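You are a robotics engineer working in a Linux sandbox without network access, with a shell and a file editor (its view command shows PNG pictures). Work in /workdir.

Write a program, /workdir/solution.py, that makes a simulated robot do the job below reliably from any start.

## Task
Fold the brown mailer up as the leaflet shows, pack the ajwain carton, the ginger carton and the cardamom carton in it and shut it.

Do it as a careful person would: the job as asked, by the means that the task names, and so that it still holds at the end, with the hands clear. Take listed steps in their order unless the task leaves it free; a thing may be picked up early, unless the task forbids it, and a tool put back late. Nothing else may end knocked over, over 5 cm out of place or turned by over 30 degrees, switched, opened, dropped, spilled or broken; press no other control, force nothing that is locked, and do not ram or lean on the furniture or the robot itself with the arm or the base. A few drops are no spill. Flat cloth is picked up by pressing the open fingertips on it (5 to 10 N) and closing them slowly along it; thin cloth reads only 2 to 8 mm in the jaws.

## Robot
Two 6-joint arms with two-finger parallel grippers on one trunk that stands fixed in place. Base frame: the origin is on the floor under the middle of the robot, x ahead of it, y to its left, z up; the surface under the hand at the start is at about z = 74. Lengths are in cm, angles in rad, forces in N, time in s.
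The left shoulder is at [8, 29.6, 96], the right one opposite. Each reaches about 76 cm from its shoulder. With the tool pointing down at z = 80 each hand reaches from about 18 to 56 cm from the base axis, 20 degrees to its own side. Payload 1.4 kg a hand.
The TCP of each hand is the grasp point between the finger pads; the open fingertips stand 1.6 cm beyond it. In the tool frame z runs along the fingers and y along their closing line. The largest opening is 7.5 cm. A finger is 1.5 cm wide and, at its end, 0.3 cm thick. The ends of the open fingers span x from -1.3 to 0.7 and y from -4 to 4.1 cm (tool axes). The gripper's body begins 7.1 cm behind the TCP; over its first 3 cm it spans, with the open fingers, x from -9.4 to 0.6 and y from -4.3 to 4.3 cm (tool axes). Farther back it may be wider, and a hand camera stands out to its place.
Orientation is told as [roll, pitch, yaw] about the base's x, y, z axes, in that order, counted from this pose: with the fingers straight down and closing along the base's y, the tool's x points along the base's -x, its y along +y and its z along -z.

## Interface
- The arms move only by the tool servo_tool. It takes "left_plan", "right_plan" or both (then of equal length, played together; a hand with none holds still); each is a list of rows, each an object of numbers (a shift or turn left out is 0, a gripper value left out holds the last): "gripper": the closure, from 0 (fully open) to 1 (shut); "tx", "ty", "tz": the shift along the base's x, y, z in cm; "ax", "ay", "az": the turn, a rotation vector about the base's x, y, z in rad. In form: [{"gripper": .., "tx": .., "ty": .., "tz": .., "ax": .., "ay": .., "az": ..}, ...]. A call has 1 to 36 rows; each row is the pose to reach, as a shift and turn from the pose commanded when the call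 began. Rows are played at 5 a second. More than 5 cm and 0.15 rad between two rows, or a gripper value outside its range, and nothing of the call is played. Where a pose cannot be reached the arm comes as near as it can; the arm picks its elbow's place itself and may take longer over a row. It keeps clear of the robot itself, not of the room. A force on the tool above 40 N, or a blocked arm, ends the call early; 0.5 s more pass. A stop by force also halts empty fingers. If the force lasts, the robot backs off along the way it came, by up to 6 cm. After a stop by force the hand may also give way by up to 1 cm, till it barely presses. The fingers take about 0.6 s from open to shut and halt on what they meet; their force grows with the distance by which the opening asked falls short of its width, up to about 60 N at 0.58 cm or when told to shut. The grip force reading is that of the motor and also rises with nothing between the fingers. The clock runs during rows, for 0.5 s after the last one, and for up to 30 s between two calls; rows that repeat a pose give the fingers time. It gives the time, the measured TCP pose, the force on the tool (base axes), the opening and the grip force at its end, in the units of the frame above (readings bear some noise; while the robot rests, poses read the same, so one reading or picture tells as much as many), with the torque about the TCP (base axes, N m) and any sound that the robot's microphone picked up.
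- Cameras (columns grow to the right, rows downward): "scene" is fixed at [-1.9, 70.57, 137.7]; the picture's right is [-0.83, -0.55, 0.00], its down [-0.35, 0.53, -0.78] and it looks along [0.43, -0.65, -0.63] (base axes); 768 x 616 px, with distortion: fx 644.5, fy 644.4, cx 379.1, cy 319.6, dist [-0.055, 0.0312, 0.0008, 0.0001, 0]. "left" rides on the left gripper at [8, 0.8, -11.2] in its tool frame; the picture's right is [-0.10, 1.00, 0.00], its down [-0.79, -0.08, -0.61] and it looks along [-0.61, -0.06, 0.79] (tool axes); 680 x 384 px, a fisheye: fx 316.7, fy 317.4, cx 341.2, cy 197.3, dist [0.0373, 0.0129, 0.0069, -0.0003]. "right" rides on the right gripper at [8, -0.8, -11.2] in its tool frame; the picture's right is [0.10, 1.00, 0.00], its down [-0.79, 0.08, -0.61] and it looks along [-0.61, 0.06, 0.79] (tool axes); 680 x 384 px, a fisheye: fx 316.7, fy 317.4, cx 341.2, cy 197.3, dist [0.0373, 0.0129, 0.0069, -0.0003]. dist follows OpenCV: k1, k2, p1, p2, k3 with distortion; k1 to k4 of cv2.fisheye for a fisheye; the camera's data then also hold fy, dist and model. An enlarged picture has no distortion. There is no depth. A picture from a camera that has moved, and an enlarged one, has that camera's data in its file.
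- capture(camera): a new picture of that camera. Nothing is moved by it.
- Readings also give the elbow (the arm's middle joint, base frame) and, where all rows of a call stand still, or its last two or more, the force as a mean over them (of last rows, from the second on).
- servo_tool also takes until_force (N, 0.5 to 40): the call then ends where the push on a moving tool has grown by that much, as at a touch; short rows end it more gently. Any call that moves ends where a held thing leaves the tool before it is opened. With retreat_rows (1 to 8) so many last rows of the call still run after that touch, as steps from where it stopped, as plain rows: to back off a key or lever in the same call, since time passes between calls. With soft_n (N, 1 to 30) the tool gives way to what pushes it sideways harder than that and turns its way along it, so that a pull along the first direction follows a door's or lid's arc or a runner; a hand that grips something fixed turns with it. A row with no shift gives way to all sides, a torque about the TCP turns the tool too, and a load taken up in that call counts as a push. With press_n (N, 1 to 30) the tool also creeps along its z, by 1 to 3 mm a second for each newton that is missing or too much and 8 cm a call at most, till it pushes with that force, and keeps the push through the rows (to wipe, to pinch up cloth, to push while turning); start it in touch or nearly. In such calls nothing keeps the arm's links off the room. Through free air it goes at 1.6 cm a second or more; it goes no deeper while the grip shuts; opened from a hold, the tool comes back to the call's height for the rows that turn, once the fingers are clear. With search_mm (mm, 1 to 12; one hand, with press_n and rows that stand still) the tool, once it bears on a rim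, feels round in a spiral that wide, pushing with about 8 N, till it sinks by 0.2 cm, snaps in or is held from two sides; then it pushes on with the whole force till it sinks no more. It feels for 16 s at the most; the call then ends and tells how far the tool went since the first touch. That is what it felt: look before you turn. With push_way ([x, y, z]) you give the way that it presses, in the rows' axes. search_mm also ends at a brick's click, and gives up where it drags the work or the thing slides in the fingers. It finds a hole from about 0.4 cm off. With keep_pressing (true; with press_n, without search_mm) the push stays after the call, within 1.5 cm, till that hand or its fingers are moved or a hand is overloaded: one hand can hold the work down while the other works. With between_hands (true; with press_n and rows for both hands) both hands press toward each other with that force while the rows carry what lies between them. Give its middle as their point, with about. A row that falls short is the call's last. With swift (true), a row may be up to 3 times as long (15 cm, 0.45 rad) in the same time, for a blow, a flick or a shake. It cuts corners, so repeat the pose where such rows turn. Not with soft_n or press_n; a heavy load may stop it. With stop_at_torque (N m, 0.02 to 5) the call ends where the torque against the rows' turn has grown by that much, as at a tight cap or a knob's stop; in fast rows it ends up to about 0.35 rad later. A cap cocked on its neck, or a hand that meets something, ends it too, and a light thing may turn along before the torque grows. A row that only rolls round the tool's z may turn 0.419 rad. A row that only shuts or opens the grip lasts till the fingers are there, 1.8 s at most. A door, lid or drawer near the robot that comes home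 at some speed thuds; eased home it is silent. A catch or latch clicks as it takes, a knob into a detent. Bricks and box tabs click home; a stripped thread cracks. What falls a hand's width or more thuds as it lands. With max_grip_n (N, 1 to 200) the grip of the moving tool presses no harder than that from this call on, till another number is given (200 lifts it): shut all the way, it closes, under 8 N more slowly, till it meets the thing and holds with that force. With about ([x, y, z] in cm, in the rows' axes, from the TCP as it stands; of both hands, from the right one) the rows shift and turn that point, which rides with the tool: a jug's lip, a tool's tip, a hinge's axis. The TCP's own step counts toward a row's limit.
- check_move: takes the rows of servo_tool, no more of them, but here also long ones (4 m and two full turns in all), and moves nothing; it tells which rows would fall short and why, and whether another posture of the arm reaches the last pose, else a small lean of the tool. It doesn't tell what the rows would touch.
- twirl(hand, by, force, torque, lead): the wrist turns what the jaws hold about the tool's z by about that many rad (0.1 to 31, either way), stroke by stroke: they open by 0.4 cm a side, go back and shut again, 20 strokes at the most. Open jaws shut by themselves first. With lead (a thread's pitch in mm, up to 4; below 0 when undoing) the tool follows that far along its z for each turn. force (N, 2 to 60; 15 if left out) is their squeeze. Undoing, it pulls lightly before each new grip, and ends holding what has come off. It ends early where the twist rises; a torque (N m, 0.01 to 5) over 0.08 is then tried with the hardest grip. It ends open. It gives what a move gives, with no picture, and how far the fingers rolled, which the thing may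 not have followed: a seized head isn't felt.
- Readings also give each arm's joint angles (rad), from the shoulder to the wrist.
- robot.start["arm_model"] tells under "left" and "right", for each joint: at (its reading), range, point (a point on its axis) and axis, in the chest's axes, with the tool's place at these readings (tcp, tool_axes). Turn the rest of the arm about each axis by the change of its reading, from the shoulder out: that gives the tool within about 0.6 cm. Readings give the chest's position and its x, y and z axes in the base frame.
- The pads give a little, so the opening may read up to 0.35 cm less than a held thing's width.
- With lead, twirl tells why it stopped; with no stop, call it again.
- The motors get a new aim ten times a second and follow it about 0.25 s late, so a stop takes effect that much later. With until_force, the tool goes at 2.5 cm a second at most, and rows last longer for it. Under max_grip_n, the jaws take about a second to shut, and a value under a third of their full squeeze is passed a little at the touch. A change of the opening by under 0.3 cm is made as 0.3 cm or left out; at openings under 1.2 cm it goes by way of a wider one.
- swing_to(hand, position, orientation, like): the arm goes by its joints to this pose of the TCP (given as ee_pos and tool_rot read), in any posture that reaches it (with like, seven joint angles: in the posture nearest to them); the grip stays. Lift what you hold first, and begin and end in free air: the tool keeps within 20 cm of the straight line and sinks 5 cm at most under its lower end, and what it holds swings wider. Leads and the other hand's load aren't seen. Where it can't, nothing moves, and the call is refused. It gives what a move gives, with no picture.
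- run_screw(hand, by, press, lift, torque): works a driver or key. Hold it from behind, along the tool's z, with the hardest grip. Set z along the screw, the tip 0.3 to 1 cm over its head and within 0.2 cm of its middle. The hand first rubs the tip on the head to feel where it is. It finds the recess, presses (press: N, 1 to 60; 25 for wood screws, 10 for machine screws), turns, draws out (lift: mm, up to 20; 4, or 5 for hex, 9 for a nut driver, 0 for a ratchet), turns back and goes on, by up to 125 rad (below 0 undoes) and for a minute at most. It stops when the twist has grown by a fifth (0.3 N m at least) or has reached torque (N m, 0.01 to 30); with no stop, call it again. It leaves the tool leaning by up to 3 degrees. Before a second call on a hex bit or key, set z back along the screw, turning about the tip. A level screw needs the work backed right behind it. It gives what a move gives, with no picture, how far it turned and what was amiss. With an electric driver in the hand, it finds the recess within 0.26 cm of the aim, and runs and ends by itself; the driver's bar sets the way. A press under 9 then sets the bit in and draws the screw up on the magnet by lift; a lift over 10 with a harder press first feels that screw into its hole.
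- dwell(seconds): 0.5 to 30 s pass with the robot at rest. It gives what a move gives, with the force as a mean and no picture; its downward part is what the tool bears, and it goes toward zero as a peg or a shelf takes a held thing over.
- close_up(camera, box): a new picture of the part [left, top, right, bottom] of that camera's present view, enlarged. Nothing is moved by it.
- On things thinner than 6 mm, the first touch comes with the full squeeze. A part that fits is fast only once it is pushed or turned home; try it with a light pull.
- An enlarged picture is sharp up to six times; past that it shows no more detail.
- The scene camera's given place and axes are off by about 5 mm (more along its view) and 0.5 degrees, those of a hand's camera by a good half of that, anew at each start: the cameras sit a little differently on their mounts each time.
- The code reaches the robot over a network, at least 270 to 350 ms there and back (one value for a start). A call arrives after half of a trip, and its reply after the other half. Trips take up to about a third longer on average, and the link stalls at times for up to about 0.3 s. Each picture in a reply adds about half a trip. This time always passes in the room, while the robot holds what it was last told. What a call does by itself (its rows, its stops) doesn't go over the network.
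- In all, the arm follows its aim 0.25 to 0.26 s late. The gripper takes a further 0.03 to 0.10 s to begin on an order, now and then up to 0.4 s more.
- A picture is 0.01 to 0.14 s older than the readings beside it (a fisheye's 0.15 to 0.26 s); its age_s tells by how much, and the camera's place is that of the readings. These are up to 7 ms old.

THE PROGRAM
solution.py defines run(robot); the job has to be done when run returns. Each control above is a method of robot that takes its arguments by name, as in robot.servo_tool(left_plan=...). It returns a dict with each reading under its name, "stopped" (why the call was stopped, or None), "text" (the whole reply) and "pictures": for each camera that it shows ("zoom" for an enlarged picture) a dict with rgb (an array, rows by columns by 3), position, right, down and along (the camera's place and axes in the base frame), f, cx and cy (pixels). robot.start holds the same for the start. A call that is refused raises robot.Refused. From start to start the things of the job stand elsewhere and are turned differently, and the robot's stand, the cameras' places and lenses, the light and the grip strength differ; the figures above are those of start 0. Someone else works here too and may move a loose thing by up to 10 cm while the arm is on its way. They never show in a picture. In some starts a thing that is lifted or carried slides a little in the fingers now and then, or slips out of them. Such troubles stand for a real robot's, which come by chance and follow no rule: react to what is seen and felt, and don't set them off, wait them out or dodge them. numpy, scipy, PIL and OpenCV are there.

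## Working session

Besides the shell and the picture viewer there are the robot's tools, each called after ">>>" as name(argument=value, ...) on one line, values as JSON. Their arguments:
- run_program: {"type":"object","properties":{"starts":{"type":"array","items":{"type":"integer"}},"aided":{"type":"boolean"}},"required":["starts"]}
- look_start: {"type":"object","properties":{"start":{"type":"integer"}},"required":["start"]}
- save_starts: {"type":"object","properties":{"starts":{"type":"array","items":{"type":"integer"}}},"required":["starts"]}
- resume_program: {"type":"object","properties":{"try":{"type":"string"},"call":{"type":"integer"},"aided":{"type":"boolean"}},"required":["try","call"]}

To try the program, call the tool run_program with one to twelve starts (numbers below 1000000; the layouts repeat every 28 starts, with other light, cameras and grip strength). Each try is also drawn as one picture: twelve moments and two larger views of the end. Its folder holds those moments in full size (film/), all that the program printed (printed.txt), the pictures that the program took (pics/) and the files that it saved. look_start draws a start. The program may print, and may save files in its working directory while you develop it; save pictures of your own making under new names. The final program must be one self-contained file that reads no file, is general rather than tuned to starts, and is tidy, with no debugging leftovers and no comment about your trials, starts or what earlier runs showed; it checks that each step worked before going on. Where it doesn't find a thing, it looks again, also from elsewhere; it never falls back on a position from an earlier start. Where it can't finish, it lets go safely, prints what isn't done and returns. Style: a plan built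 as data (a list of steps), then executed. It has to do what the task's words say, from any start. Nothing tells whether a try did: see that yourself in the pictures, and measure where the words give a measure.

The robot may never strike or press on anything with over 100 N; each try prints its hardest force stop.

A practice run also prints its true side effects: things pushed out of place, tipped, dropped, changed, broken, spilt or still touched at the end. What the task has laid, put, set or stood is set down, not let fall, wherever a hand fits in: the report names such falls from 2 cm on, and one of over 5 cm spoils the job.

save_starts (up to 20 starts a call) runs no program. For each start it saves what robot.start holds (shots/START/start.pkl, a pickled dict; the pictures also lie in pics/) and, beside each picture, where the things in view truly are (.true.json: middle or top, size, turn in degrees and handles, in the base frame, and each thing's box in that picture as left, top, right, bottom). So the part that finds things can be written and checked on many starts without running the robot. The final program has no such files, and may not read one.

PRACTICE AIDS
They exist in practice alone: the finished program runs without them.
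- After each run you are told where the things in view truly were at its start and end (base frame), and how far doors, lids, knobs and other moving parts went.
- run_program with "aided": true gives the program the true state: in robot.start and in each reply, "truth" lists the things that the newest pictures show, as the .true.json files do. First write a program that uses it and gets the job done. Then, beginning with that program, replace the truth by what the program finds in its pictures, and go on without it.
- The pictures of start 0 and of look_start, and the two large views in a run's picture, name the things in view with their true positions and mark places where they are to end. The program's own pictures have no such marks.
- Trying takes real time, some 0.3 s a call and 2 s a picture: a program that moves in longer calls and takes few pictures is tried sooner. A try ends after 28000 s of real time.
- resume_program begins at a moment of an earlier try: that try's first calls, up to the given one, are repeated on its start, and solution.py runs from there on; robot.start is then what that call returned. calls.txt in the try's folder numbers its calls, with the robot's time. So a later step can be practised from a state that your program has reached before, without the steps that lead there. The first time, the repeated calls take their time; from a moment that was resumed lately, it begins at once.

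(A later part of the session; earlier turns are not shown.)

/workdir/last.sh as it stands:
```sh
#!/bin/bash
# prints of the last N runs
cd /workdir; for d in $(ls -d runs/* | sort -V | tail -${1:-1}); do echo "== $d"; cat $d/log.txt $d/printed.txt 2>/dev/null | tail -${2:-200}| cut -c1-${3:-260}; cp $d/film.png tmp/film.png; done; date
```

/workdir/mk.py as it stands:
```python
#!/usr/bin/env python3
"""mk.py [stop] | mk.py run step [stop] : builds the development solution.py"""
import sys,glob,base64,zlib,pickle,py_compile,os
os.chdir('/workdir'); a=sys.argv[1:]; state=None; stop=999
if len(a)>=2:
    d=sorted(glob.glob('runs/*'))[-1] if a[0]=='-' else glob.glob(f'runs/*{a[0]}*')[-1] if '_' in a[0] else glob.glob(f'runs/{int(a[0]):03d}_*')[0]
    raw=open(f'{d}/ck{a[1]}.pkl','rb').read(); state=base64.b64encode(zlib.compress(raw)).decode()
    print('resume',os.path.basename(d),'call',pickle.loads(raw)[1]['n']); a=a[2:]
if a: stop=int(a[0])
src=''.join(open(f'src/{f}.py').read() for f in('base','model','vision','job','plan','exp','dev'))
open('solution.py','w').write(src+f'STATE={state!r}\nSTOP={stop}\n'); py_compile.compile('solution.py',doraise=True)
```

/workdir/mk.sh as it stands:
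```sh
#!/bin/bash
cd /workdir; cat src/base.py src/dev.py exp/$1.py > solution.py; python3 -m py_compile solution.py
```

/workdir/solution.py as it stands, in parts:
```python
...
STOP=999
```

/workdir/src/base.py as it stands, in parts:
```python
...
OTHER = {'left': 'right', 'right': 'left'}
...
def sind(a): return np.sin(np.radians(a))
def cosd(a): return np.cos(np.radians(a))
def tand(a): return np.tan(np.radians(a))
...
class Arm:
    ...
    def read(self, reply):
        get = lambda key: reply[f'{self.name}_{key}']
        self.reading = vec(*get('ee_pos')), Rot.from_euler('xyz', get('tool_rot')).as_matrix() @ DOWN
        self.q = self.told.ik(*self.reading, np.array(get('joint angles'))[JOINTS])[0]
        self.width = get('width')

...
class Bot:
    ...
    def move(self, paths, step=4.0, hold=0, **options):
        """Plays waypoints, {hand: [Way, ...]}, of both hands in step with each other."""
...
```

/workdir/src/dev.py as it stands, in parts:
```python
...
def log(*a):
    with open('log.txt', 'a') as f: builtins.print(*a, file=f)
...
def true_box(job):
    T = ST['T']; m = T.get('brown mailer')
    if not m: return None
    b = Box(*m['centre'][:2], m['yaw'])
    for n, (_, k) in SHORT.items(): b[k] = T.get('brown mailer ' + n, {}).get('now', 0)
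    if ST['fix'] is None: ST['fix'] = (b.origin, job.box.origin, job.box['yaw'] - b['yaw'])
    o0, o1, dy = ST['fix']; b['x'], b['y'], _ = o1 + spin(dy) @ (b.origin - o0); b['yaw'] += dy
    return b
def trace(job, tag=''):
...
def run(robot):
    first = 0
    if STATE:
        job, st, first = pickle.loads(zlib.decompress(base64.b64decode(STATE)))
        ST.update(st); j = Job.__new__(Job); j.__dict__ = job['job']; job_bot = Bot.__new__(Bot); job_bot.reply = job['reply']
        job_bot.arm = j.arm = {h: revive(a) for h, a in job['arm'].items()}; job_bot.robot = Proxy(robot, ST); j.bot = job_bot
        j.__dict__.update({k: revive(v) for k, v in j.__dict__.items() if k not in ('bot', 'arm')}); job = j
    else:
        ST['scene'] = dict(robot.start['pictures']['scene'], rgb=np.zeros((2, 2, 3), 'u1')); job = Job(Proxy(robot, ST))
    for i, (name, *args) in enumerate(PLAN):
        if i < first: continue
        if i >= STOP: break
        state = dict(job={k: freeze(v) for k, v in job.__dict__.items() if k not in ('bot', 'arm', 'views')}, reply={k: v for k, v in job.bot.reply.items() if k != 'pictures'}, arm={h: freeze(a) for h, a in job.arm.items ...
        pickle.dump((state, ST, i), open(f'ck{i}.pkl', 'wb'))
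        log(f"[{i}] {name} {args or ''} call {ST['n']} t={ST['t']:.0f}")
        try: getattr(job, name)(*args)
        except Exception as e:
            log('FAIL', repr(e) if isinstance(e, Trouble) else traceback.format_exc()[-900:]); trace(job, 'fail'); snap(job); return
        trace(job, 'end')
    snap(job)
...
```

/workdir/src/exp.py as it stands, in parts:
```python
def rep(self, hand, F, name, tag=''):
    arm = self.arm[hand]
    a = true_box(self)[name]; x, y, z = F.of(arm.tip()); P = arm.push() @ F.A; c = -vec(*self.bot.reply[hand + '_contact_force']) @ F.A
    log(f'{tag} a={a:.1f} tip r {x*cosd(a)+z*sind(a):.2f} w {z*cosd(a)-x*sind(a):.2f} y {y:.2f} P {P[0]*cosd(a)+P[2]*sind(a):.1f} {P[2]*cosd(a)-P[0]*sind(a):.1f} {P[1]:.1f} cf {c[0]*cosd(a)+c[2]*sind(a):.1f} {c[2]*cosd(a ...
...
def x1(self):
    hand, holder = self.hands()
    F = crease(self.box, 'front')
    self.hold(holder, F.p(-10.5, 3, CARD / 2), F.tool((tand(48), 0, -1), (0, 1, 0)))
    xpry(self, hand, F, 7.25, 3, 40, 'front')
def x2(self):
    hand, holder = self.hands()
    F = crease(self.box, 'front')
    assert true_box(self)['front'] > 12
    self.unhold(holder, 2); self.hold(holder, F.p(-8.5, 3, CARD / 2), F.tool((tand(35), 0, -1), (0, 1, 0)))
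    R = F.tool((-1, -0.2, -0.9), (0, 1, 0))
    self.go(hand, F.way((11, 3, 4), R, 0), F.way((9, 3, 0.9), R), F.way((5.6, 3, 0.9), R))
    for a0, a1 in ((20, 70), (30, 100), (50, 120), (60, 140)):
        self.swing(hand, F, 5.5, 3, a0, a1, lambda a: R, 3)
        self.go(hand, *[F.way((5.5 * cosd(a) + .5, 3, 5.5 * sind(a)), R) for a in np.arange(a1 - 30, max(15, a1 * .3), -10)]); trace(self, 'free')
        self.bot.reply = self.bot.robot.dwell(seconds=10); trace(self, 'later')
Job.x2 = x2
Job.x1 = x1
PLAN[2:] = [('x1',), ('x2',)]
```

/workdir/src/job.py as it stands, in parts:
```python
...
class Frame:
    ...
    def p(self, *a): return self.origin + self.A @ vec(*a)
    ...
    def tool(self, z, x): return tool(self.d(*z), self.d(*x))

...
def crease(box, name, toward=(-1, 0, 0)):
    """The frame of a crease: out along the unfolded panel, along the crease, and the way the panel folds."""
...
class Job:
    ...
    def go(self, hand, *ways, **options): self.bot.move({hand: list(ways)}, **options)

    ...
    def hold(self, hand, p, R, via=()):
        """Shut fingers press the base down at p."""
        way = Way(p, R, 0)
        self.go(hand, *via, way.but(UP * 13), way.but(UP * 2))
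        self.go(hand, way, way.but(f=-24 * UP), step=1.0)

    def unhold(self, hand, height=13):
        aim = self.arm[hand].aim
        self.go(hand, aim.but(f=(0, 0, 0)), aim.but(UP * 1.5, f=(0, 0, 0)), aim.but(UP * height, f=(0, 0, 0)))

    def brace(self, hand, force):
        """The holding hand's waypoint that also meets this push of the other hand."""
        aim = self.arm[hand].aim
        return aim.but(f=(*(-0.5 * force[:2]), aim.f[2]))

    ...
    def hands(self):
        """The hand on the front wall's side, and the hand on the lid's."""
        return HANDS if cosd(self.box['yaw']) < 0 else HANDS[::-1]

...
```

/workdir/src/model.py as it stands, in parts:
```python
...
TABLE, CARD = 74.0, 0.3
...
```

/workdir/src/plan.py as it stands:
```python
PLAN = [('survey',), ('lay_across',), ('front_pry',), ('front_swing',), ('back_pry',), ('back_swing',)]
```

>>> resume_program(try="029_start23", call=37, aided=true)

```text
start 23: the program ran to its end; ended at 87 s after 10 calls; force stops 0; side effects: mailer is still touched; mailer front is still touched; picture: runs/035_start23/film.png
truly, at the start (base frame, cm): brown mailer middle [43.7, -6.1, 74.1], turned -81.0 degrees; ajwain carton middle [53.4, 18.2, 74.8], turned 136.0 degrees; brown mailer inside top [44.1, -6.0, 74.3], turned -81.0 degrees; ginger carton middle [44.7, 37.7, 74.8], turned 56.0 degrees; cardamom carton middle [42.5, -41.9, 74.8], turned -119.0 degrees; brown mailer left front ear middle [32.7, 4.3, 74.1], turned to -0.0 degrees (shut 90.0, open 0.0); brown mailer left inner wall middle [40.3, 15.1, 74.1], turned to 0.0 degrees (shut 90.0, open 0.0); brown mailer left wall top middle [40.9, 11.2, 74.1], turned to 0.0 degrees (shut 90.0, open 0.0); brown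 mailer left outer wall middle [41.6, 7.3, 74.1], turned to -0.0 degrees (shut 90.0, open 0.0); brown mailer front wall middle [34.6, -7.6, 74.1], turned to 0.0 degrees (shut 90.0, open 0.0); brown mailer right front ear middle [36.6, -19.4, 74.1], turned to -0.0 degrees (shut 90.0, open 0.0); brown mailer right outer wall middle [45.9, -19.4, 74.1], turned to -0.0 degrees (shut 90.0, open 0.0); brown mailer left back ear middle [50.8, 7.3, 74.1], turned to 0.0 degrees (shut 90.0, open 0.0); brown mailer right wall top middle [46.6, -23.3, 74.1], turned to 0.0 degrees (shut 90.0, open 0.0); brown mailer right inner wall middle [47.2, -27.2, 74.1], turned to 0.0 degrees (shut 90.0, open 0.0); brown mailer back wall middle [52.9, -4.6, 74.1], turned to -0.0 degrees (shut 90.0, open 0.0)
truly, at the end (base frame, cm): brown mailer middle [41.5, -3.9, 74.1], turned -23.0 degrees; ajwain carton middle [43.5, 27.7, 74.8], turned 63.0 degrees; brown mailer inside top [41.6, -3.6, 74.3], turned -23.0 degrees; ginger carton middle [44.7, 37.7, 74.8], turned 56.0 degrees; cardamom carton middle [42.5, -41.9, 74.8], turned -119.0 degrees; brown mailer front wall middle [38.0, -12.0, 76.0], turned to 30.1 degrees (shut 90.0, open 0.0); brown mailer back wall middle [45.2, 4.6, 74.2], turned to 0.0 degrees (shut 90.0, open 0.0); brown mailer left front ear middle [27.0, -7.2, 75.9], turned to 0.0 degrees (shut 90.0, open 0.0); brown mailer left back ear middle [34.0, 9.2, 74.2], turned to 0.0 degrees (shut 90.0, open 0.0); brown mailer left outer wall middle [29.1, 1.4, 74.2], turned to 0.0 degrees (shut 90.0, open 0.0); brown mailer lid middle [48.8, 13.0, 74.2], turned to -0.0 degrees (shut 90.0, open 0.0); brown mailer left lid wing middle [38.2, 17.5, 74.2], turned to 0.1 degrees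 (shut 90.0, open 0.0); brown mailer right front ear middle [49.1, -16.7, 75.9], turned to 0.0 degrees (shut 90.0, open 0.0); brown mailer left wall top middle [25.4, 3.0, 74.2], turned to -0.0 degrees (shut 90.0, open 0.0); brown mailer right back ear middle [56.1, -0.3, 74.2], turned to 0.1 degrees (shut 90.0, open 0.0); brown mailer right outer wall middle [53.9, -9.3, 74.2], turned to 0.1 degrees (shut 90.0, open 0.0)
truly, parts that move: brown mailer left front ear turns from 90 (shut) to 0 (open) degrees: -0 at the start, -0 to -0 on the way, 0 at the end; brown mailer left inner wall turns from 90 (shut) to 0 (open) degrees: 0 at the start, 0 to 0 on the way, 0 at the end; brown mailer left wall top turns from 90 (shut) to 0 (open) degrees: 0 at the start, 0 to 0 on the way, -0 at the end; brown mailer left outer wall turns from 90 (shut) to 0 (open) degrees: -0 at the start, -0 to -0 on the way, 0 at the end; brown mailer front wall turns from 90 (shut) to 0 (open) degrees: 0 at the start, 0 to 30.1 on the way, 30.1 at the end; brown mailer right front ear turns from 90 (shut) to 0 (open) degrees: -0 at the start, -0 to -0 on the way, 0 at the end; brown mailer right outer wall turns from 90 (shut) to 0 (open) degrees: -0 at the start, -0 to 0.1 on the way, 0.1 at the end; brown mailer left back ear turns from 90 (shut) to 0 (open) degrees: 0 at the start, 0 to 0 on the way, 0 at the end
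```

```bash
cd /workdir && ./last.sh 1 80
```

```text
== runs/035_start23
[2] x1  call 37 t=67
down a=0.0 tip r 0.95 w 0.18 y 2.95 P 0.3 -19.6 -0.1 cf -0.0 -21.2 0.2
shut 7.26 a=-0.0 tip r 0.95 w 0.14 y 2.81 P 0.2 -20.4 0.2 cf 1.3 -21.4 -1.1
0 w6.96 13.8 a=0.4 tip r 0.04 w 0.24 y 3.02 P -0.4 -21.4 0.1 cf -3.0 -22.3 0.3
   |l -3.1,4.7,0.4 e-0.1,-0.1,0.1 P1,-0,-25 |r -3.0,-5.7,0.4 e0,0,0.1 P-0,0,-21 w6.96
10 w6.96 13.5 a=9.7 tip r 0.10 w 0.24 y 3.03 P -4.0 -22.8 0.3 cf -6.7 -19.9 -0.3
   F=10
20 w6.93 13.1 a=19.7 tip r 0.23 w 0.27 y 3.09 P -7.5 -21.3 0.1 cf -11.5 -18.0 -0.3
   F=20
30 w6.93 12.1 a=30.0 tip r 0.41 w 0.27 y 3.16 P -11.2 -19.5 -0.1 cf -15.0 -16.3 -1.1
   F=30
FAIL Trouble('the right hand cannot reach [36. -8. 74.]')
  fail
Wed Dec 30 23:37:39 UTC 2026
```

```bash
cd /workdir && sed -i "s/7.25, 3, 40, 'front'/7.25, 3, 30, 'front'/; s/\['front'\] > 12/['front'] > 8/" src/exp.py && ./mk.py 29 2
```

```text
resume 029_start23 call 37
```

>>> resume_program(try="029_start23", call=37, aided=true)

```text
start 23: the program ran to its end; ended at 91 s after 13 calls; force stops 0; side effects: mailer is still touched; picture: runs/036_start23/film.png
truly, at the start (base frame, cm): brown mailer middle [43.7, -6.1, 74.1], turned -81.0 degrees; ajwain carton middle [53.4, 18.2, 74.8], turned 136.0 degrees; brown mailer inside top [44.1, -6.0, 74.3], turned -81.0 degrees; ginger carton middle [44.7, 37.7, 74.8], turned 56.0 degrees; cardamom carton middle [42.5, -41.9, 74.8], turned -119.0 degrees; brown mailer left front ear middle [32.7, 4.3, 74.1], turned to -0.0 degrees (shut 90.0, open 0.0); brown mailer left inner wall middle [40.3, 15.1, 74.1], turned to 0.0 degrees (shut 90.0, open 0.0); brown mailer left wall top middle [40.9, 11.2, 74.1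], turned to 0.0 degrees (shut 90.0, open 0.0); brown mailer left outer wall middle [41.6, 7.3, 74.1], turned to -0.0 degrees (shut 90.0, open 0.0); brown mailer front wall middle [34.6, -7.6, 74.1], turned to 0.0 degrees (shut 90.0, open 0.0); brown mailer right front ear middle [36.6, -19.4, 74.1], turned to -0.0 degrees (shut 90.0, open 0.0); brown mailer right outer wall middle [45.9, -19.4, 74.1], turned to -0.0 degrees (shut 90.0, open 0.0); brown mailer left back ear middle [50.8, 7.3, 74.1], turned to 0.0 degrees (shut 90.0, open 0.0); brown mailer right wall top middle [46.6, -23.3, 74.1], turned to 0.0 degrees (shut 90.0, open 0.0); brown mailer right inner wall middle [47.2, -27.2, 74.1], turned to 0.0 degrees (shut 90.0, open 0.0); brown mailer back wall middle [52.9, -4.6, 74.1], turned to -0.0 degrees (shut 90.0, open 0.0)
truly, at the end (base frame, cm): brown mailer middle [41.5, -3.9, 74.1], turned -23.0 degrees; ajwain carton middle [43.5, 27.7, 74.8], turned 63.0 degrees; brown mailer inside top [41.6, -3.6, 74.3], turned -23.0 degrees; cardamom carton middle [42.5, -41.9, 74.8], turned -119.0 degrees; brown mailer back wall middle [45.2, 4.6, 74.1], turned to 0.0 degrees (shut 90.0, open 0.0); brown mailer left back ear middle [34.1, 9.2, 74.2], turned to 0.0 degrees (shut 90.0, open 0.0); brown mailer left outer wall middle [29.1, 1.4, 74.2], turned to 0.0 degrees (shut 90.0, open 0.0); brown mailer front wall middle [37.8, -12.4, 74.6], turned to 7.5 degrees (shut 90.0, open 0.0); brown mailer lid middle [48.8, 13.0, 74.1], turned to -0.0 degrees (shut 90.0, open 0.0); brown mailer left lid wing middle [38.3, 17.5, 74.2], turned to 0.1 degrees (shut 90.0, open 0.0); brown mailer left front ear middle [26.8, -7.6, 74.6], turned to 0.0 degrees (shut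 90.0, open 0.0); brown mailer right back ear middle [56.1, -0.3, 74.2], turned to 0.1 degrees (shut 90.0, open 0.0); brown mailer left wall top middle [25.4, 3.0, 74.2], turned to -0.0 degrees (shut 90.0, open 0.0); brown mailer right outer wall middle [53.9, -9.3, 74.2], turned to 0.0 degrees (shut 90.0, open 0.0); brown mailer right lid wing middle [59.2, 8.5, 74.2], turned to 0.2 degrees (shut 90.0, open 0.0); brown mailer left inner wall middle [21.8, 4.5, 74.2], turned to 0.0 degrees (shut 90.0, open 0.0)
truly, parts that move: brown mailer left front ear turns from 90 (shut) to 0 (open) degrees: -0 at the start, -0 to -0 on the way, 0 at the end; brown mailer left inner wall turns from 90 (shut) to 0 (open) degrees: 0 at the start, 0 to 0 on the way, 0 at the end; brown mailer left wall top turns from 90 (shut) to 0 (open) degrees: 0 at the start, 0 to 0 on the way, -0 at the end; brown mailer left outer wall turns from 90 (shut) to 0 (open) degrees: -0 at the start, -0 to -0 on the way, 0 at the end; brown mailer front wall turns from 90 (shut) to 0 (open) degrees: 0 at the start, 0 to 29.7 on the way, 7.5 at the end; brown mailer right front ear turns from 90 (shut) to 0 (open) degrees: -0 at the start, -0 to -0 on the way, 0 at the end; brown mailer right outer wall turns from 90 (shut) to 0 (open) degrees: -0 at the start, -0 to -0 on the way, 0 at the end; brown mailer left back ear turns from 90 (shut) to 0 (open) degrees: 0 at the start, 0 to 0 on the way, 0 at the end
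```

```bash
cd /workdir && ./last.sh 1 80
```

```text
== runs/036_start23
[2] x1  call 37 t=67
down a=0.0 tip r 1.04 w 0.19 y 2.95 P 0.2 -20.0 0.0 cf -1.9 -21.7 -1.2
shut 7.03 a=-0.0 tip r 0.91 w 0.09 y 3.02 P 0.4 -19.8 -0.1 cf 2.7 -20.6 0.6
0 w6.96 13.8 a=0.4 tip r 0.15 w 0.23 y 3.04 P -0.5 -21.7 -0.0 cf -0.9 -21.6 1.1
   |l -3.0,4.8,0.4 e0.0,0,0.1 P0,-0,-25 |r -3.0,-5.8,0.4 e0,0.1,0.1 P0,0,-22 w6.96
10 w6.93 13.5 a=9.4 tip r 0.24 w 0.25 y 3.09 P -3.5 -22.4 0.2 cf -6.9 -19.5 0.3
   F=9
20 w6.93 13.4 a=19.8 tip r 0.36 w 0.25 y 3.17 P -7.4 -21.0 -0.1 cf -11.0 -17.7 0.2
   F=20
30 w6.9 11.3 a=29.7 tip r 0.49 w 0.27 y 3.23 P -10.8 -19.3 -0.2 cf -13.8 -14.7 -1.3
   F=30
  open F=8 |r -3.2,-6.2,0.7 e-0.2,-0.4,0.3 P0,0,-22
  let |r -3.0,-8.8,10.3 e0,0.0,-0.1 P0,0,-1
  end
[3] x2  call 49 t=90
FAIL Traceback (most recent call last):
  File "solution.py", line 803, in run
    try: getattr(job, name)(*args)
         ~~~~~~~~~~~~~~~~~~^^^^^^^
  File "solution.py", line 725, in x2
    assert true_box(self)['front'] > 8
           ^^^^^^^^^^^^^^^^^^^^^^^^^^^
AssertionError

  fail
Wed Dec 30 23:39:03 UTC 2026
```

```bash
cd /workdir && python3 - <<'E'
s=open('src/exp.py').read()
a=s.index('def x2'); b=s.index('Job.x2')
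s=s[:a]+'''def x2(self):
    hand, holder = self.hands(); arm = self.arm[hand]
    F = crease(self.box, 'front')
    self.unhold(holder, 2); self.hold(holder, F.p(-8.5, 3, CARD / 2), F.tool((tand(35), 0, -1), (0, 1, 0)))
    R = F.tool((-1, -0.1, -0.7), (0, 1, 0))
    self.go(hand, F.way((10, 3, 4), R, 0), F.way((8.5, 3, 0.5), R))
    self.go(hand, F.way((8.3, 3, 0.15), R, 0, (0, 0, -2)), F.way((6.5, 3, 0.15), R, 0, (-4, 0, -1)), step=.7); rep(self, hand, F, 'front', 'under')
    def way(a, r, T, N=0): return F.way((r * cosd(a) + .45 * sind(a), 3, r * sind(a) - .45 * cosd(a)), R, 0, (-T * sind(a) - N * cosd(a), 0, T * cosd(a) - N * sind(a)))
    both = lambda *W, **k: self.bot.move({hand: list(W), OTHER[hand]: [self.brace(OTHER[hand], w.f) for w in W]}, **k)
    for a in (15, 25, 35): both(way(a, 6.2, 2 + a / 10, 4), step=.7); rep(self, hand, F, 'front')
    lo = 35
    for a1 in (60, 90, 120, 140):
        for a in range(lo + 10, a1 + 1, 10):
            both(way(a, 6, min(5, (a - lo) / 5)), step=1)
            if a > a1 - 25: rep(self, hand, F, 'front', 'up')
        if a1 == 90:
            self.bot.reply = self.bot.robot.dwell(seconds=15); [x.read(self.bot.reply) for x in self.arm.values()]; rep(self, hand, F, 'front', 'held')
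        lo = a1
        while True:
            lo -= 10; both(way(lo, 6, max(0, 5 - (a1 - lo) / 6)), step=1); rep(self, hand, F, 'front', 'down')
            if true_box(self)['front'] > lo + 5: break
        self.bot.reply = self.bot.robot.dwell(seconds=10); rep(self, hand, F, 'front', 'later')
'''+s[b:]
open('src/exp.py','w').write(s)
E
./mk.py 36 3
```

```text
resume 036_start23 call 49
```

>>> resume_program(try="036_start23", call=49, aided=true)

```text
start 23: the program ran to its end; ended at 230 s after 66 calls; force stops 0; side effects: mailer is still touched; picture: runs/037_start23/film.png
truly, at the start (base frame, cm): brown mailer middle [43.7, -6.1, 74.1], turned -81.0 degrees; ajwain carton middle [53.4, 18.2, 74.8], turned 136.0 degrees; brown mailer inside top [44.1, -6.0, 74.3], turned -81.0 degrees; ginger carton middle [44.7, 37.7, 74.8], turned 56.0 degrees; cardamom carton middle [42.5, -41.9, 74.8], turned -119.0 degrees; brown mailer left front ear middle [32.7, 4.3, 74.1], turned to -0.0 degrees (shut 90.0, open 0.0); brown mailer left inner wall middle [40.3, 15.1, 74.1], turned to 0.0 degrees (shut 90.0, open 0.0); brown mailer left wall top middle [40.9, 11.2, 74.1], turned to 0.0 degrees (shut 90.0, open 0.0); brown mailer left outer wall middle [41.6, 7.3, 74.1], turned to -0.0 degrees (shut 90.0, open 0.0); brown mailer front wall middle [34.6, -7.6, 74.1], turned to 0.0 degrees (shut 90.0, open 0.0); brown mailer right front ear middle [36.6, -19.4, 74.1], turned to -0.0 degrees (shut 90.0, open 0.0); brown mailer right outer wall middle [45.9, -19.4, 74.1], turned to -0.0 degrees (shut 90.0, open 0.0); brown mailer left back ear middle [50.8, 7.3, 74.1], turned to 0.0 degrees (shut 90.0, open 0.0); brown mailer right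 wall top middle [46.6, -23.3, 74.1], turned to 0.0 degrees (shut 90.0, open 0.0); brown mailer right inner wall middle [47.2, -27.2, 74.1], turned to 0.0 degrees (shut 90.0, open 0.0); brown mailer back wall middle [52.9, -4.6, 74.1], turned to -0.0 degrees (shut 90.0, open 0.0)
truly, at the end (base frame, cm): brown mailer middle [41.5, -3.9, 74.1], turned -23.0 degrees; ajwain carton middle [43.5, 27.7, 74.8], turned 63.0 degrees; brown mailer inside top [41.6, -3.5, 74.3], turned -23.0 degrees; ginger carton middle [44.7, 37.7, 74.8], turned 56.0 degrees; cardamom carton middle [42.5, -41.9, 74.8], turned -119.0 degrees; brown mailer front wall middle [38.9, -10.0, 77.6], turned to 74.2 degrees (shut 90.0, open 0.0); brown mailer back wall middle [45.2, 4.6, 74.1], turned to 0.0 degrees (shut 90.0, open 0.0); brown mailer left front ear middle [27.8, -5.3, 77.5], turned to -1.1 degrees (shut 90.0, open 0.0); brown mailer left back ear middle [34.1, 9.2, 74.2], turned to 0.0 degrees (shut 90.0, open 0.0); brown mailer left outer wall middle [29.1, 1.4, 74.2], turned to 0.0 degrees (shut 90.0, open 0.0); brown mailer lid middle [48.8, 13.0, 74.1], turned to -0.0 degrees (shut 90.0, open 0.0); brown mailer left wall top middle [25.4, 3.0, 74.2], turned to -0.0 degrees (shut 90.0, open 0.0); brown mailer right front ear middle [49.9, -14.8, 77.5], turned to -1.1 degrees (shut 90.0, open 0.0); brown mailer right back ear middle [56.1, -0.2, 74.2], turned to 0.1 degrees (shut 90.0, open 0.0); brown mailer left lid wing middle [38.3, 17.5, 74.2], turned to 0.0 degrees (shut 90.0, open 0.0); brown mailer right outer wall middle [53.9, -9.2, 74.1], turned to -0.0 degrees (shut 90.0, open 0.0)
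truly, parts that move: brown mailer left front ear turns from 90 (shut) to 0 (open) degrees: -0 at the start, -4 to -0 on the way, -1.1 at the end; brown mailer left inner wall turns from 90 (shut) to 0 (open) degrees: 0 at the start, 0 to 0 on the way, 0 at the end; brown mailer left wall top turns from 90 (shut) to 0 (open) degrees: 0 at the start, 0 to 0 on the way, -0 at the end; brown mailer left outer wall turns from 90 (shut) to 0 (open) degrees: -0 at the start, -0 to 0.1 on the way, 0 at the end; brown mailer front wall turns from 90 (shut) to 0 (open) degrees: 0 at the start, 0 to 137.3 on the way, 74.2 at the end; brown mailer right front ear turns from 90 (shut) to 0 (open) degrees: -0 at the start, -4 to -0 on the way, -1.1 at the end; brown mailer right outer wall turns from 90 (shut) to 0 (open) degrees: -0 at the start, -0 to 0.1 on the way, -0 at the end; brown mailer left back ear turns from 90 (shut) to 0 (open) degrees: 0 at the start, 0 to 0 on the way, 0 at the end
```

```bash
cd /workdir && ./last.sh 1 80
```

```text
== runs/037_start23
[3] x2  call 49 t=90
under a=11.3 tip r 6.18 w -1.29 y 2.95 P -0.2 1.3 0.2 cf -4.0 -4.3 -1.6
 a=23.9 tip r 5.95 w -0.95 y 2.97 P -2.8 2.8 0.2 cf -1.0 7.1 -1.0
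 a=32.5 tip r 5.87 w -0.76 y 2.97 P -0.3 3.8 0.0 cf 2.1 8.6 -0.2
 a=39.8 tip r 5.92 w -0.30 y 2.95 P 2.4 4.1 -0.0 cf -0.3 2.6 -1.6
up a=40.5 tip r 5.87 w -0.57 y 2.92 P 0.2 3.1 0.2 cf 2.9 4.5 0.4
up a=51.1 tip r 5.84 w -0.40 y 2.97 P 0.2 4.7 0.0 cf 5.5 8.4 1.4
down a=49.4 tip r 5.81 w -0.44 y 2.94 P 2.8 2.3 0.6 cf 2.6 3.3 1.0
down a=40.1 tip r 5.93 w -0.63 y 2.92 P 0.5 1.8 0.3 cf 2.2 1.0 3.2
down a=30.1 tip r 6.04 w -0.89 y 2.95 P -0.1 0.9 0.3 cf -1.2 -1.6 1.5
down a=23.8 tip r 6.06 w -1.15 y 3.11 P -0.6 0.8 -0.2 cf -2.0 -2.3 -0.6
down a=23.8 tip r 5.65 w -1.90 y 2.65 P -0.1 0.5 0.1 cf -0.5 -2.2 0.0
later a=23.8 tip r 5.65 w -1.90 y 2.65 P -0.1 0.5 0.1 cf -0.1 -1.7 0.5
up a=71.6 tip r 5.96 w -0.38 y 3.07 P 1.5 3.1 0.1 cf 3.8 4.8 -0.7
up a=81.0 tip r 5.99 w -0.35 y 3.07 P 2.0 3.1 -0.3 cf 6.6 5.5 -0.6
up a=90.4 tip r 6.03 w -0.33 y 3.07 P 2.1 3.1 -0.4 cf -1.8 5.3 -1.4
held a=91.1 tip r 6.05 w -0.28 y 3.04 P 2.9 2.2 -0.5 cf 0.9 4.7 -0.9
down a=82.7 tip r 6.10 w -0.44 y 3.03 P 1.3 1.0 0.0 cf 0.8 0.1 1.1
down a=72.1 tip r 6.04 w -0.48 y 3.02 P 1.1 0.7 -0.2 cf -0.5 -1.0 0.0
down a=58.1 tip r 5.80 w -0.50 y 3.08 P -0.1 -0.0 0.2 cf -1.7 -1.1 0.3
down a=52.4 tip r 5.82 w -0.87 y 3.15 P 2.4 -1.3 0.6 cf -1.4 -1.8 0.6
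down a=52.4 tip r 5.58 w -1.88 y 3.13 P 2.9 -1.4 0.6 cf -1.0 -1.3 0.3
later a=52.4 tip r 5.58 w -1.88 y 3.13 P 2.9 -1.4 0.6 cf -0.6 -0.8 0.1
up a=102.8 tip r 6.51 w -0.28 y 2.98 P 0.6 2.1 -0.4 cf -2.5 4.9 -2.5
up a=111.0 tip r 6.33 w -0.27 y 3.02 P 0.1 1.5 0.0 cf -1.0 4.8 -0.2
up a=120.6 tip r 6.31 w -0.22 y 2.91 P 0.1 2.2 -0.2 cf 0.5 3.4 0.5
down a=111.5 tip r 6.40 w -0.33 y 2.93 P 0.3 1.2 -0.3 cf 0.4 1.3 -0.3
down a=100.5 tip r 5.76 w -0.34 y 3.13 P 0.3 -0.5 0.1 cf 3.0 -1.1 2.1
down a=87.5 tip r 5.52 w -0.42 y 3.07 P 0.8 0.1 0.0 cf 2.0 -1.2 0.8
down a=77.6 tip r 5.56 w -0.48 y 3.05 P 0.5 -0.1 0.2 cf 2.7 -1.6 1.5
down a=67.7 tip r 5.78 w -0.51 y 3.09 P 0.7 -0.0 0.2 cf -0.8 -1.5 -0.1
down a=63.3 tip r 5.77 w -0.99 y 3.19 P 0.4 -0.9 0.4 cf -0.5 -0.7 0.9
down a=63.3 tip r 5.54 w -2.02 y 3.14 P 1.0 -0.5 0.2 cf -2.3 -2.5 -0.1
later a=63.3 tip r 5.54 w -2.02 y 3.14 P 1.0 -0.5 0.2 cf -1.9 -1.4 -0.3
up a=120.4 tip r 6.36 w -0.22 y 2.90 P -0.4 2.6 -0.1 cf -1.2 5.2 -0.2
up a=129.9 tip r 6.35 w -0.25 y 2.89 P -1.0 3.4 0.1 cf -0.9 5.3 -1.7
up a=137.3 tip r 6.37 w -0.23 y 2.88 P -0.5 6.2 -0.1 cf -0.0 8.9 -1.7
down a=130.2 tip r 6.35 w -0.32 y 2.82 P -1.4 2.2 0.4 cf 0.5 -2.1 -0.1
down a=120.8 tip r 6.31 w -0.32 y 2.78 P -0.7 1.0 0.1 cf 0.8 -1.0 -0.2
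down a=109.0 tip r 5.69 w -0.40 y 3.11 P -0.6 1.2 0.0 cf 4.1 -2.9 2.2
down a=99.4 tip r 5.56 w -0.42 y 3.08 P 0.2 -0.9 0.3 cf 2.6 -0.7 0.6
down a=88.7 tip r 5.61 w -0.44 y 3.03 P -0.1 -0.2 0.3 cf 2.9 -1.4 1.7
down a=77.8 tip r 5.62 w -0.48 y 3.17 P -0.1 -0.4 0.3 cf 3.9 -1.0 -0.1
down a=74.2 tip r 5.80 w -0.95 y 3.04 P 0.2 -0.9 0.4 cf 0.7 -0.3 -0.5
down a=74.2 tip r 5.48 w -2.00 y 3.00 P 0.6 -1.1 0.5 cf -2.6 -1.3 -0.0
later a=74.2 tip r 5.48 w -2.00 y 3.00 P 0.6 -1.1 0.5 cf -1.8 -1.0 -0.1
  end F=74 lfe=-1 rfe=-1 |l -2.9,2.7,0.4 e0.1,-0.1,0.1 P-0,0,-25 |r -3.0,-9.1,4.9 e0.0,0,-0.2 P-1,-1,0
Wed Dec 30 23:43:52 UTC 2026
```

```bash
cd /workdir && python3 - <<'E'
s=open('src/exp.py').read()
a=s.index('    lo = 35'); b=s.index('Job.x2')
s=s[:a]+'''    lo = 35
    for a1, wait, T in ((120, 0, 4), (120, 0, 4), (120, 30, 4), (120, 90, 4), (150, 0, 8), (170, 0, 12)):
        both(*[way(a, 6, min(4, (a - lo) / 5)) for a in range(lo + 10, a1 + 1, 10)], way(a1, 6, T), step=1.5); rep(self, hand, F, 'front', f'up {wait}')
        for _ in range(wait // 30):
            self.bot.reply = self.bot.robot.dwell(seconds=30); [x.read(self.bot.reply) for x in self.arm.values()]
        if wait: rep(self, hand, F, 'front', 'held')
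        trace(self)
        lo = 45
        both(*[way(a, 6, 0) for a in range(a1 - 10, 40, -10)], step=1.5); rep(self, hand, F, 'front', 'down')
    self.bot.reply = self.bot.robot.dwell(seconds=30); rep(self, hand, F, 'front', 'later')
'''+s[b:]
s=s.replace("F.p(-8.5, 3, CARD / 2), F.tool((tand(35)","F.p(-10.3, 3, CARD / 2), F.tool((tand(35)")
open('src/exp.py','w').write(s)
s=open('src/dev.py').read()
s=s.replace("for i, (name, *args) in enumerate(PLAN):\n        if i < first: continue\n        if i >= STOP: break\n","for i, (name, *args) in enumerate(PLAN + [('',)]):\n        if i < first: continue\n")
s=s.replace("        log(f\"[{i}]","        if i >= STOP or not name: break\n        log(f\"[{i}]")
open('src/dev.py','w').write(s)
E
./mk.py 36 3
```

```text
resume 036_start23 call 49
```

>>> resume_program(try="036_start23", call=49, aided=true)

```text
start 23: the program ran to its end; ended at 261 s after 24 calls; force stops 1, the hardest at 40 N; side effects: mailer is still touched; mailer front is still touched; picture: runs/038_start23/film.png
truly, at the start (base frame, cm): brown mailer middle [43.7, -6.1, 74.1], turned -81.0 degrees; ajwain carton middle [53.4, 18.2, 74.8], turned 136.0 degrees; brown mailer inside top [44.1, -6.0, 74.3], turned -81.0 degrees; ginger carton middle [44.7, 37.7, 74.8], turned 56.0 degrees; cardamom carton middle [42.5, -41.9, 74.8], turned -119.0 degrees; brown mailer left front ear middle [32.7, 4.3, 74.1], turned to -0.0 degrees (shut 90.0, open 0.0); brown mailer left inner wall middle [40.3, 15.1, 74.1], turned to 0.0 degrees (shut 90.0, open 0.0); brown mailer left wall top middle [40.9, 11.2, 74.1], turned to 0.0 degrees (shut 90.0, open 0.0); brown mailer left outer wall middle [41.6, 7.3, 74.1], turned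 to -0.0 degrees (shut 90.0, open 0.0); brown mailer front wall middle [34.6, -7.6, 74.1], turned to 0.0 degrees (shut 90.0, open 0.0); brown mailer right front ear middle [36.6, -19.4, 74.1], turned to -0.0 degrees (shut 90.0, open 0.0); brown mailer right outer wall middle [45.9, -19.4, 74.1], turned to -0.0 degrees (shut 90.0, open 0.0); brown mailer left back ear middle [50.8, 7.3, 74.1], turned to 0.0 degrees (shut 90.0, open 0.0); brown mailer right wall top middle [46.6, -23.3, 74.1], turned to 0.0 degrees (shut 90.0, open 0.0); brown mailer right inner wall middle [47.2, -27.2, 74.1], turned to 0.0 degrees (shut 90.0, open 0.0); brown mailer back wall middle [52.9, -4.6, 74.1], turned to -0.0 degrees (shut 90.0, open 0.0)
truly, at the end (base frame, cm): brown mailer middle [42.0, -2.0, 74.1], turned -28.0 degrees; ajwain carton middle [43.5, 27.7, 74.8], turned 64.0 degrees; brown mailer inside top [42.2, -1.6, 74.3], turned -28.0 degrees; ginger carton middle [44.7, 37.7, 74.8], turned 56.0 degrees; cardamom carton middle [42.5, -41.9, 74.8], turned -119.0 degrees; brown mailer front wall middle [40.4, -5.0, 77.0], turned to 127.8 degrees (shut 90.0, open 0.0); brown mailer back wall middle [46.3, 6.2, 74.4], turned to 3.8 degrees (shut 90.0, open 0.0); brown mailer left front ear middle [29.7, 0.4, 77.0], turned to -2.4 degrees (shut 90.0, open 0.0); brown mailer left back ear middle [35.6, 11.7, 74.4], turned to 0.3 degrees (shut 90.0, open 0.0); brown mailer left outer wall middle [30.1, 4.3, 74.2], turned to 0.0 degrees (shut 90.0, open 0.0); brown mailer lid middle [50.6, 14.3, 75.0], turned to -0.2 degrees (shut 90.0, open 0.0); brown mailer left wall top middle [26.5, 6.1, 74.2], turned to -0.0 degrees (shut 90.0, open 0.0); brown mailer right front ear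 middle [51.0, -10.7, 77.0], turned to -2.4 degrees (shut 90.0, open 0.0); brown mailer right back ear middle [56.9, 0.5, 74.4], turned to 0.1 degrees (shut 90.0, open 0.0); brown mailer left lid wing middle [40.4, 19.6, 75.0], turned to 0.0 degrees (shut 90.0, open 0.0); brown mailer right outer wall middle [54.0, -8.3, 74.2], turned to 0.0 degrees (shut 90.0, open 0.0)
truly, parts that move: brown mailer left front ear turns from 90 (shut) to 0 (open) degrees: -0 at the start, -2.4 to -0 on the way, -2.4 at the end; brown mailer left inner wall turns from 90 (shut) to 0 (open) degrees: 0 at the start, 0 to 0 on the way, 0 at the end; brown mailer left wall top turns from 90 (shut) to 0 (open) degrees: 0 at the start, 0 to 0 on the way, -0 at the end; brown mailer left outer wall turns from 90 (shut) to 0 (open) degrees: -0 at the start, -0 to 3.4 on the way, 0 at the end; brown mailer front wall turns from 90 (shut) to 0 (open) degrees: 0 at the start, 0 to 127.9 on the way, 127.8 at the end; brown mailer right front ear turns from 90 (shut) to 0 (open) degrees: -0 at the start, -2.4 to -0 on the way, -2.4 at the end; brown mailer right outer wall turns from 90 (shut) to 0 (open) degrees: -0 at the start, -0 to 3.2 on the way, 0 at the end; brown mailer left back ear turns from 90 (shut) to 0 (open) degrees: 0 at the start, 0 to 0.3 on the way, 0.3 at the end
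```

```bash
cd /workdir && ./last.sh 1 80
```

```text
== runs/038_start23
[3] x2  call 49 t=90
under a=11.3 tip r 6.19 w -1.27 y 2.99 P -1.3 0.4 0.2 cf -5.1 -0.3 -1.0
 a=23.4 tip r 5.98 w -0.87 y 3.04 P -2.8 3.5 -0.4 cf -3.2 5.5 -0.8
 a=28.2 tip r 6.05 w -0.17 y 3.05 P -2.9 3.1 -0.0 cf -1.6 7.6 1.5
 a=31.7 tip r 6.25 w 0.56 y 3.04 P -5.3 3.8 -0.1 cf -4.1 4.0 1.2
up 0 a=41.3 tip r 1.61 w 2.66 y 3.79 P -7.5 5.1 -0.0 cf -10.0 5.1 -1.2
   M-0.1,0.4 y-1 tilt18 F=41 B=18 lo=3 ro=3 |l -2.9,4.9,0.6 e0.1,0.2,0.3 P-0,-3,-26 |r -3.8,-5.1,3.2 e-0.8,-2.1,-2.4 P0,9,-1
down a=28.5 tip r 5.76 w 0.99 y 3.36 P 3.5 1.3 0.6 cf -1.2 -1.8 -0.2
up 0 a=40.9 tip r 1.55 w 2.79 y 3.64 P -8.3 5.1 -0.1 cf -9.8 5.2 -1.2
   M-0.1,0.6 y-1 tilt18 |l -2.9,5.0,0.6 e0.1,0.4,0.3 P-0,-3,-27 |r -3.6,-5.0,3.3 e-0.6,-2.0,-2.3 P0,10,-2
down a=28.4 tip r 5.72 w 0.98 y 3.23 P 1.6 1.6 -0.0 cf -0.4 -2.8 0.2
up 30 a=40.8 tip r 1.52 w 2.85 y 3.65 P -7.0 4.7 0.2 cf -11.2 5.4 -2.2
held a=41.2 tip r 1.50 w 2.80 y 3.63 P -7.2 4.9 0.0 cf -9.4 5.5 -1.5
   M-0.2,0.7 y-2 tilt17 |r -3.6,-4.9,3.2 e-0.6,-1.9,-2.3 P-0,9,-1
down a=29.8 tip r 5.79 w 0.91 y 3.28 P 1.6 1.1 0.2 cf -0.6 -2.4 -0.2
up 90 a=41.3 tip r 1.49 w 2.90 y 3.68 P -5.8 5.0 -0.1 cf -7.7 5.2 -2.0
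held a=41.4 tip r 1.38 w 2.88 y 3.71 P -4.9 5.0 -0.3 cf -8.7 5.4 -0.4
   M-0.2,0.8 y-2 tilt17
down a=29.6 tip r 5.79 w 0.99 y 3.31 P 1.7 1.2 -0.0 cf -0.4 -0.5 0.5
up 0 a=58.2 tip r -0.77 w 1.08 y 4.14 P -14.8 8.1 0.5 cf -21.5 8.6 -0.2
   M-0.3,0.7 y-3 tilt5 F=58 B=6 lo=1 ro=1 |r -4.1,-4.3,0.1 e-1.1,-3.6,-3.5 P-0,15,-8
down a=37.7 tip r 5.79 w 0.08 y 3.23 P 1.9 1.1 0.0 cf -0.5 -0.6 0.2
FAIL Trouble('a move ended early: stopped in row 14 (left hand): the force on the tool passed its limit at 40 N (the readings are from after the stop); the commanded pose is now the measured one')
  fail M-0.3,1.9 y-5 F=128 B=4 lfe=-2 lo=0 rfe=-2 ro=0 |l -3.3,5.4,0.5 e0.0,0.0,0.0 P0,0,0 |r -3.5,-1.0,3.5 e0.0,0.0,0.0 P0,0,0
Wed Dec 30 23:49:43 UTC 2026
```

```bash
cd /workdir && sed -i 's/F.p(-10.3, 3, CARD/F.p(-8.3, 3, CARD/' src/exp.py && ./mk.py 36 3
```

```text
resume 036_start23 call 49
```

>>> resume_program(try="036_start23", call=49, aided=true)

```text
start 23: the program ran to its end; ended at 296 s after 26 calls; force stops 0; side effects: mailer is still touched; picture: runs/039_start23/film.png
truly, at the start (base frame, cm): brown mailer middle [43.7, -6.1, 74.1], turned -81.0 degrees; ajwain carton middle [53.4, 18.2, 74.8], turned 136.0 degrees; brown mailer inside top [44.1, -6.0, 74.3], turned -81.0 degrees; ginger carton middle [44.7, 37.7, 74.8], turned 56.0 degrees; cardamom carton middle [42.5, -41.9, 74.8], turned -119.0 degrees; brown mailer left front ear middle [32.7, 4.3, 74.1], turned to -0.0 degrees (shut 90.0, open 0.0); brown mailer left inner wall middle [40.3, 15.1, 74.1], turned to 0.0 degrees (shut 90.0, open 0.0); brown mailer left wall top middle [40.9, 11.2, 74.1], turned to 0.0 degrees (shut 90.0, open 0.0); brown mailer left outer wall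 middle [41.6, 7.3, 74.1], turned to -0.0 degrees (shut 90.0, open 0.0); brown mailer front wall middle [34.6, -7.6, 74.1], turned to 0.0 degrees (shut 90.0, open 0.0); brown mailer right front ear middle [36.6, -19.4, 74.1], turned to -0.0 degrees (shut 90.0, open 0.0); brown mailer right outer wall middle [45.9, -19.4, 74.1], turned to -0.0 degrees (shut 90.0, open 0.0); brown mailer left back ear middle [50.8, 7.3, 74.1], turned to 0.0 degrees (shut 90.0, open 0.0); brown mailer right wall top middle [46.6, -23.3, 74.1], turned to 0.0 degrees (shut 90.0, open 0.0); brown mailer right inner wall middle [47.2, -27.2, 74.1], turned to 0.0 degrees (shut 90.0, open 0.0); brown mailer back wall middle [52.9, -4.6, 74.1], turned to -0.0 degrees (shut 90.0, open 0.0)
truly, at the end (base frame, cm): brown mailer middle [41.5, -3.8, 74.1], turned -23.0 degrees; ajwain carton middle [43.5, 27.7, 74.8], turned 63.0 degrees; brown mailer inside top [41.7, -3.4, 74.3], turned -23.0 degrees; ginger carton middle [44.7, 37.7, 74.8], turned 56.0 degrees; cardamom carton middle [42.5, -41.9, 74.8], turned -119.0 degrees; brown mailer front wall middle [39.2, -9.1, 77.8], turned to 87.4 degrees (shut 90.0, open 0.0); brown mailer back wall middle [45.2, 4.8, 74.2], turned to 0.0 degrees (shut 90.0, open 0.0); brown mailer left front ear middle [28.0, -5.9, 77.6], turned to -36.0 degrees (shut 90.0, open 0.0); brown mailer left back ear middle [34.1, 9.4, 74.2], turned to 0.1 degrees (shut 90.0, open 0.0); brown mailer left outer wall middle [29.1, 1.5, 74.2], turned to 0.3 degrees (shut 90.0, open 0.0); brown mailer left wall top middle [25.5, 3.1, 74.2], turned to -0.0 degrees (shut 90.0, open 0.0); brown mailer lid middle [48.8, 13.1, 74.2], turned to -0.0 degrees (shut 90.0, open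 0.0); brown mailer right front ear middle [49.2, -15.1, 77.6], turned to -36.0 degrees (shut 90.0, open 0.0); brown mailer right back ear middle [56.2, -0.1, 74.2], turned to 0.1 degrees (shut 90.0, open 0.0); brown mailer right outer wall middle [53.9, -9.1, 74.2], turned to 0.1 degrees (shut 90.0, open 0.0); brown mailer left lid wing middle [38.3, 17.6, 74.2], turned to 0.0 degrees (shut 90.0, open 0.0)
truly, parts that move: brown mailer left front ear turns from 90 (shut) to 0 (open) degrees: -0 at the start, -71.6 to -0 on the way, -36 at the end; brown mailer left inner wall turns from 90 (shut) to 0 (open) degrees: 0 at the start, 0 to 0 on the way, 0 at the end; brown mailer left wall top turns from 90 (shut) to 0 (open) degrees: 0 at the start, 0 to 0 on the way, -0 at the end; brown mailer left outer wall turns from 90 (shut) to 0 (open) degrees: -0 at the start, -0 to 0.3 on the way, 0.3 at the end; brown mailer front wall turns from 90 (shut) to 0 (open) degrees: 0 at the start, 0 to 160.1 on the way, 87.4 at the end; brown mailer right front ear turns from 90 (shut) to 0 (open) degrees: -0 at the start, -71.6 to -0 on the way, -36 at the end; brown mailer right outer wall turns from 90 (shut) to 0 (open) degrees: -0 at the start, -0 to 0.1 on the way, 0.1 at the end; brown mailer left back ear turns from 90 (shut) to 0 (open) degrees: 0 at the start, 0 to 0.1 on the way, 0.1 at the end
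```

```bash
cd /workdir && ./last.sh 1 80
```

```text
== runs/039_start23
[3] x2  call 49 t=90
under a=11.6 tip r 6.21 w -1.24 y 2.96 P -2.2 0.4 -0.1 cf -5.2 -0.4 0.1
 a=24.9 tip r 5.95 w -0.96 y 3.04 P -2.6 3.6 -0.5 cf -4.8 3.1 2.4
 a=32.8 tip r 5.85 w -0.76 y 3.03 P 0.8 3.9 -0.2 cf 1.5 6.3 1.4
 a=40.7 tip r 5.83 w -0.50 y 3.00 P 1.9 3.6 0.1 cf 4.7 6.4 -0.6
up 0 a=118.6 tip r 5.79 w -0.23 y 3.12 P 0.6 3.2 -0.3 cf -0.8 5.6 -0.5
   F=119 |l -3.1,2.5,0.3 e-0.1,-0.1,0.0 P-0,-2,-25 |r -3.1,-3.1,5.3 e-0.1,0,-0.2 P0,3,-1
down a=59.7 tip r 5.76 w -1.62 y 3.20 P 0.6 -0.3 0.1 cf -1.6 -1.6 -0.5
up 0 a=120.0 tip r 6.07 w -0.25 y 2.86 P 0.1 1.9 0.1 cf -1.2 6.4 -0.7
   F=120 |l -2.9,2.5,0.4 e0.1,-0.1,0.1 P-0,-2,-25 |r -2.9,-2.8,5.5 e0.1,0.2,0 P-0,2,-1
down a=63.3 tip r 5.56 w -1.95 y 3.04 P 1.4 -0.8 0.3 cf -3.1 -2.6 -0.1
up 30 a=119.7 tip r 6.22 w -0.26 y 2.78 P -0.3 3.2 0.2 cf -1.0 5.2 -1.0
held a=120.5 tip r 6.24 w -0.25 y 2.82 P -0.2 1.8 0.1 cf -1.0 4.7 -0.5
  
down a=70.9 tip r 5.26 w -2.67 y 3.15 P 1.6 -1.1 0.1 cf -2.8 -1.7 -0.3
up 90 a=120.5 tip r 6.58 w -0.25 y 2.76 P -0.6 1.0 0.2 cf -0.4 5.6 -0.7
held a=122.0 tip r 6.59 w -0.24 y 2.81 P -0.7 -0.9 0.2 cf -0.9 3.2 1.2
   F=122 |r -2.8,-2.4,5.9 e0.2,0.7,0.3 P-0,-1,-0
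down a=71.9 tip r 5.24 w -2.82 y 3.07 P 0.9 -0.7 0.4 cf -2.1 -0.8 0.1
up 0 a=143.7 tip r 6.22 w -0.21 y 2.91 P 0.5 13.2 -0.2 cf 1.2 13.8 -1.4
   F=144 lfe=-18 rfe=-18 |r -2.9,-0.8,4.0 e0.1,-0.1,0.5 P0,8,-10
down a=78.8 tip r 4.69 w -3.40 y 3.02 P -0.2 -0.8 0.6 cf 0.9 0.1 0.7
up 0 a=160.1 tip r 6.69 w -0.27 y 2.82 P 1.2 19.9 -0.4 cf 2.0 17.4 -0.6
   M0,0.1 y0 F=160 lfe=-72 rfe=-72 |r -2.8,0.5,2.7 e0.2,0.4,1.0 P0,8,-18
down a=87.4 tip r 4.34 w -4.05 y 3.05 P 0.5 -1.3 0.5 cf -2.9 -0.8 0.1
later a=87.4 tip r 4.34 w -4.05 y 3.05 P 0.5 -1.3 0.5 cf -0.9 0.1 0.8
  end F=87 lfe=-36 rfe=-36 |r -3.0,-9.9,4.3 e0,0,-0.2 P-0,-1,0
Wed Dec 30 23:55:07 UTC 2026
```

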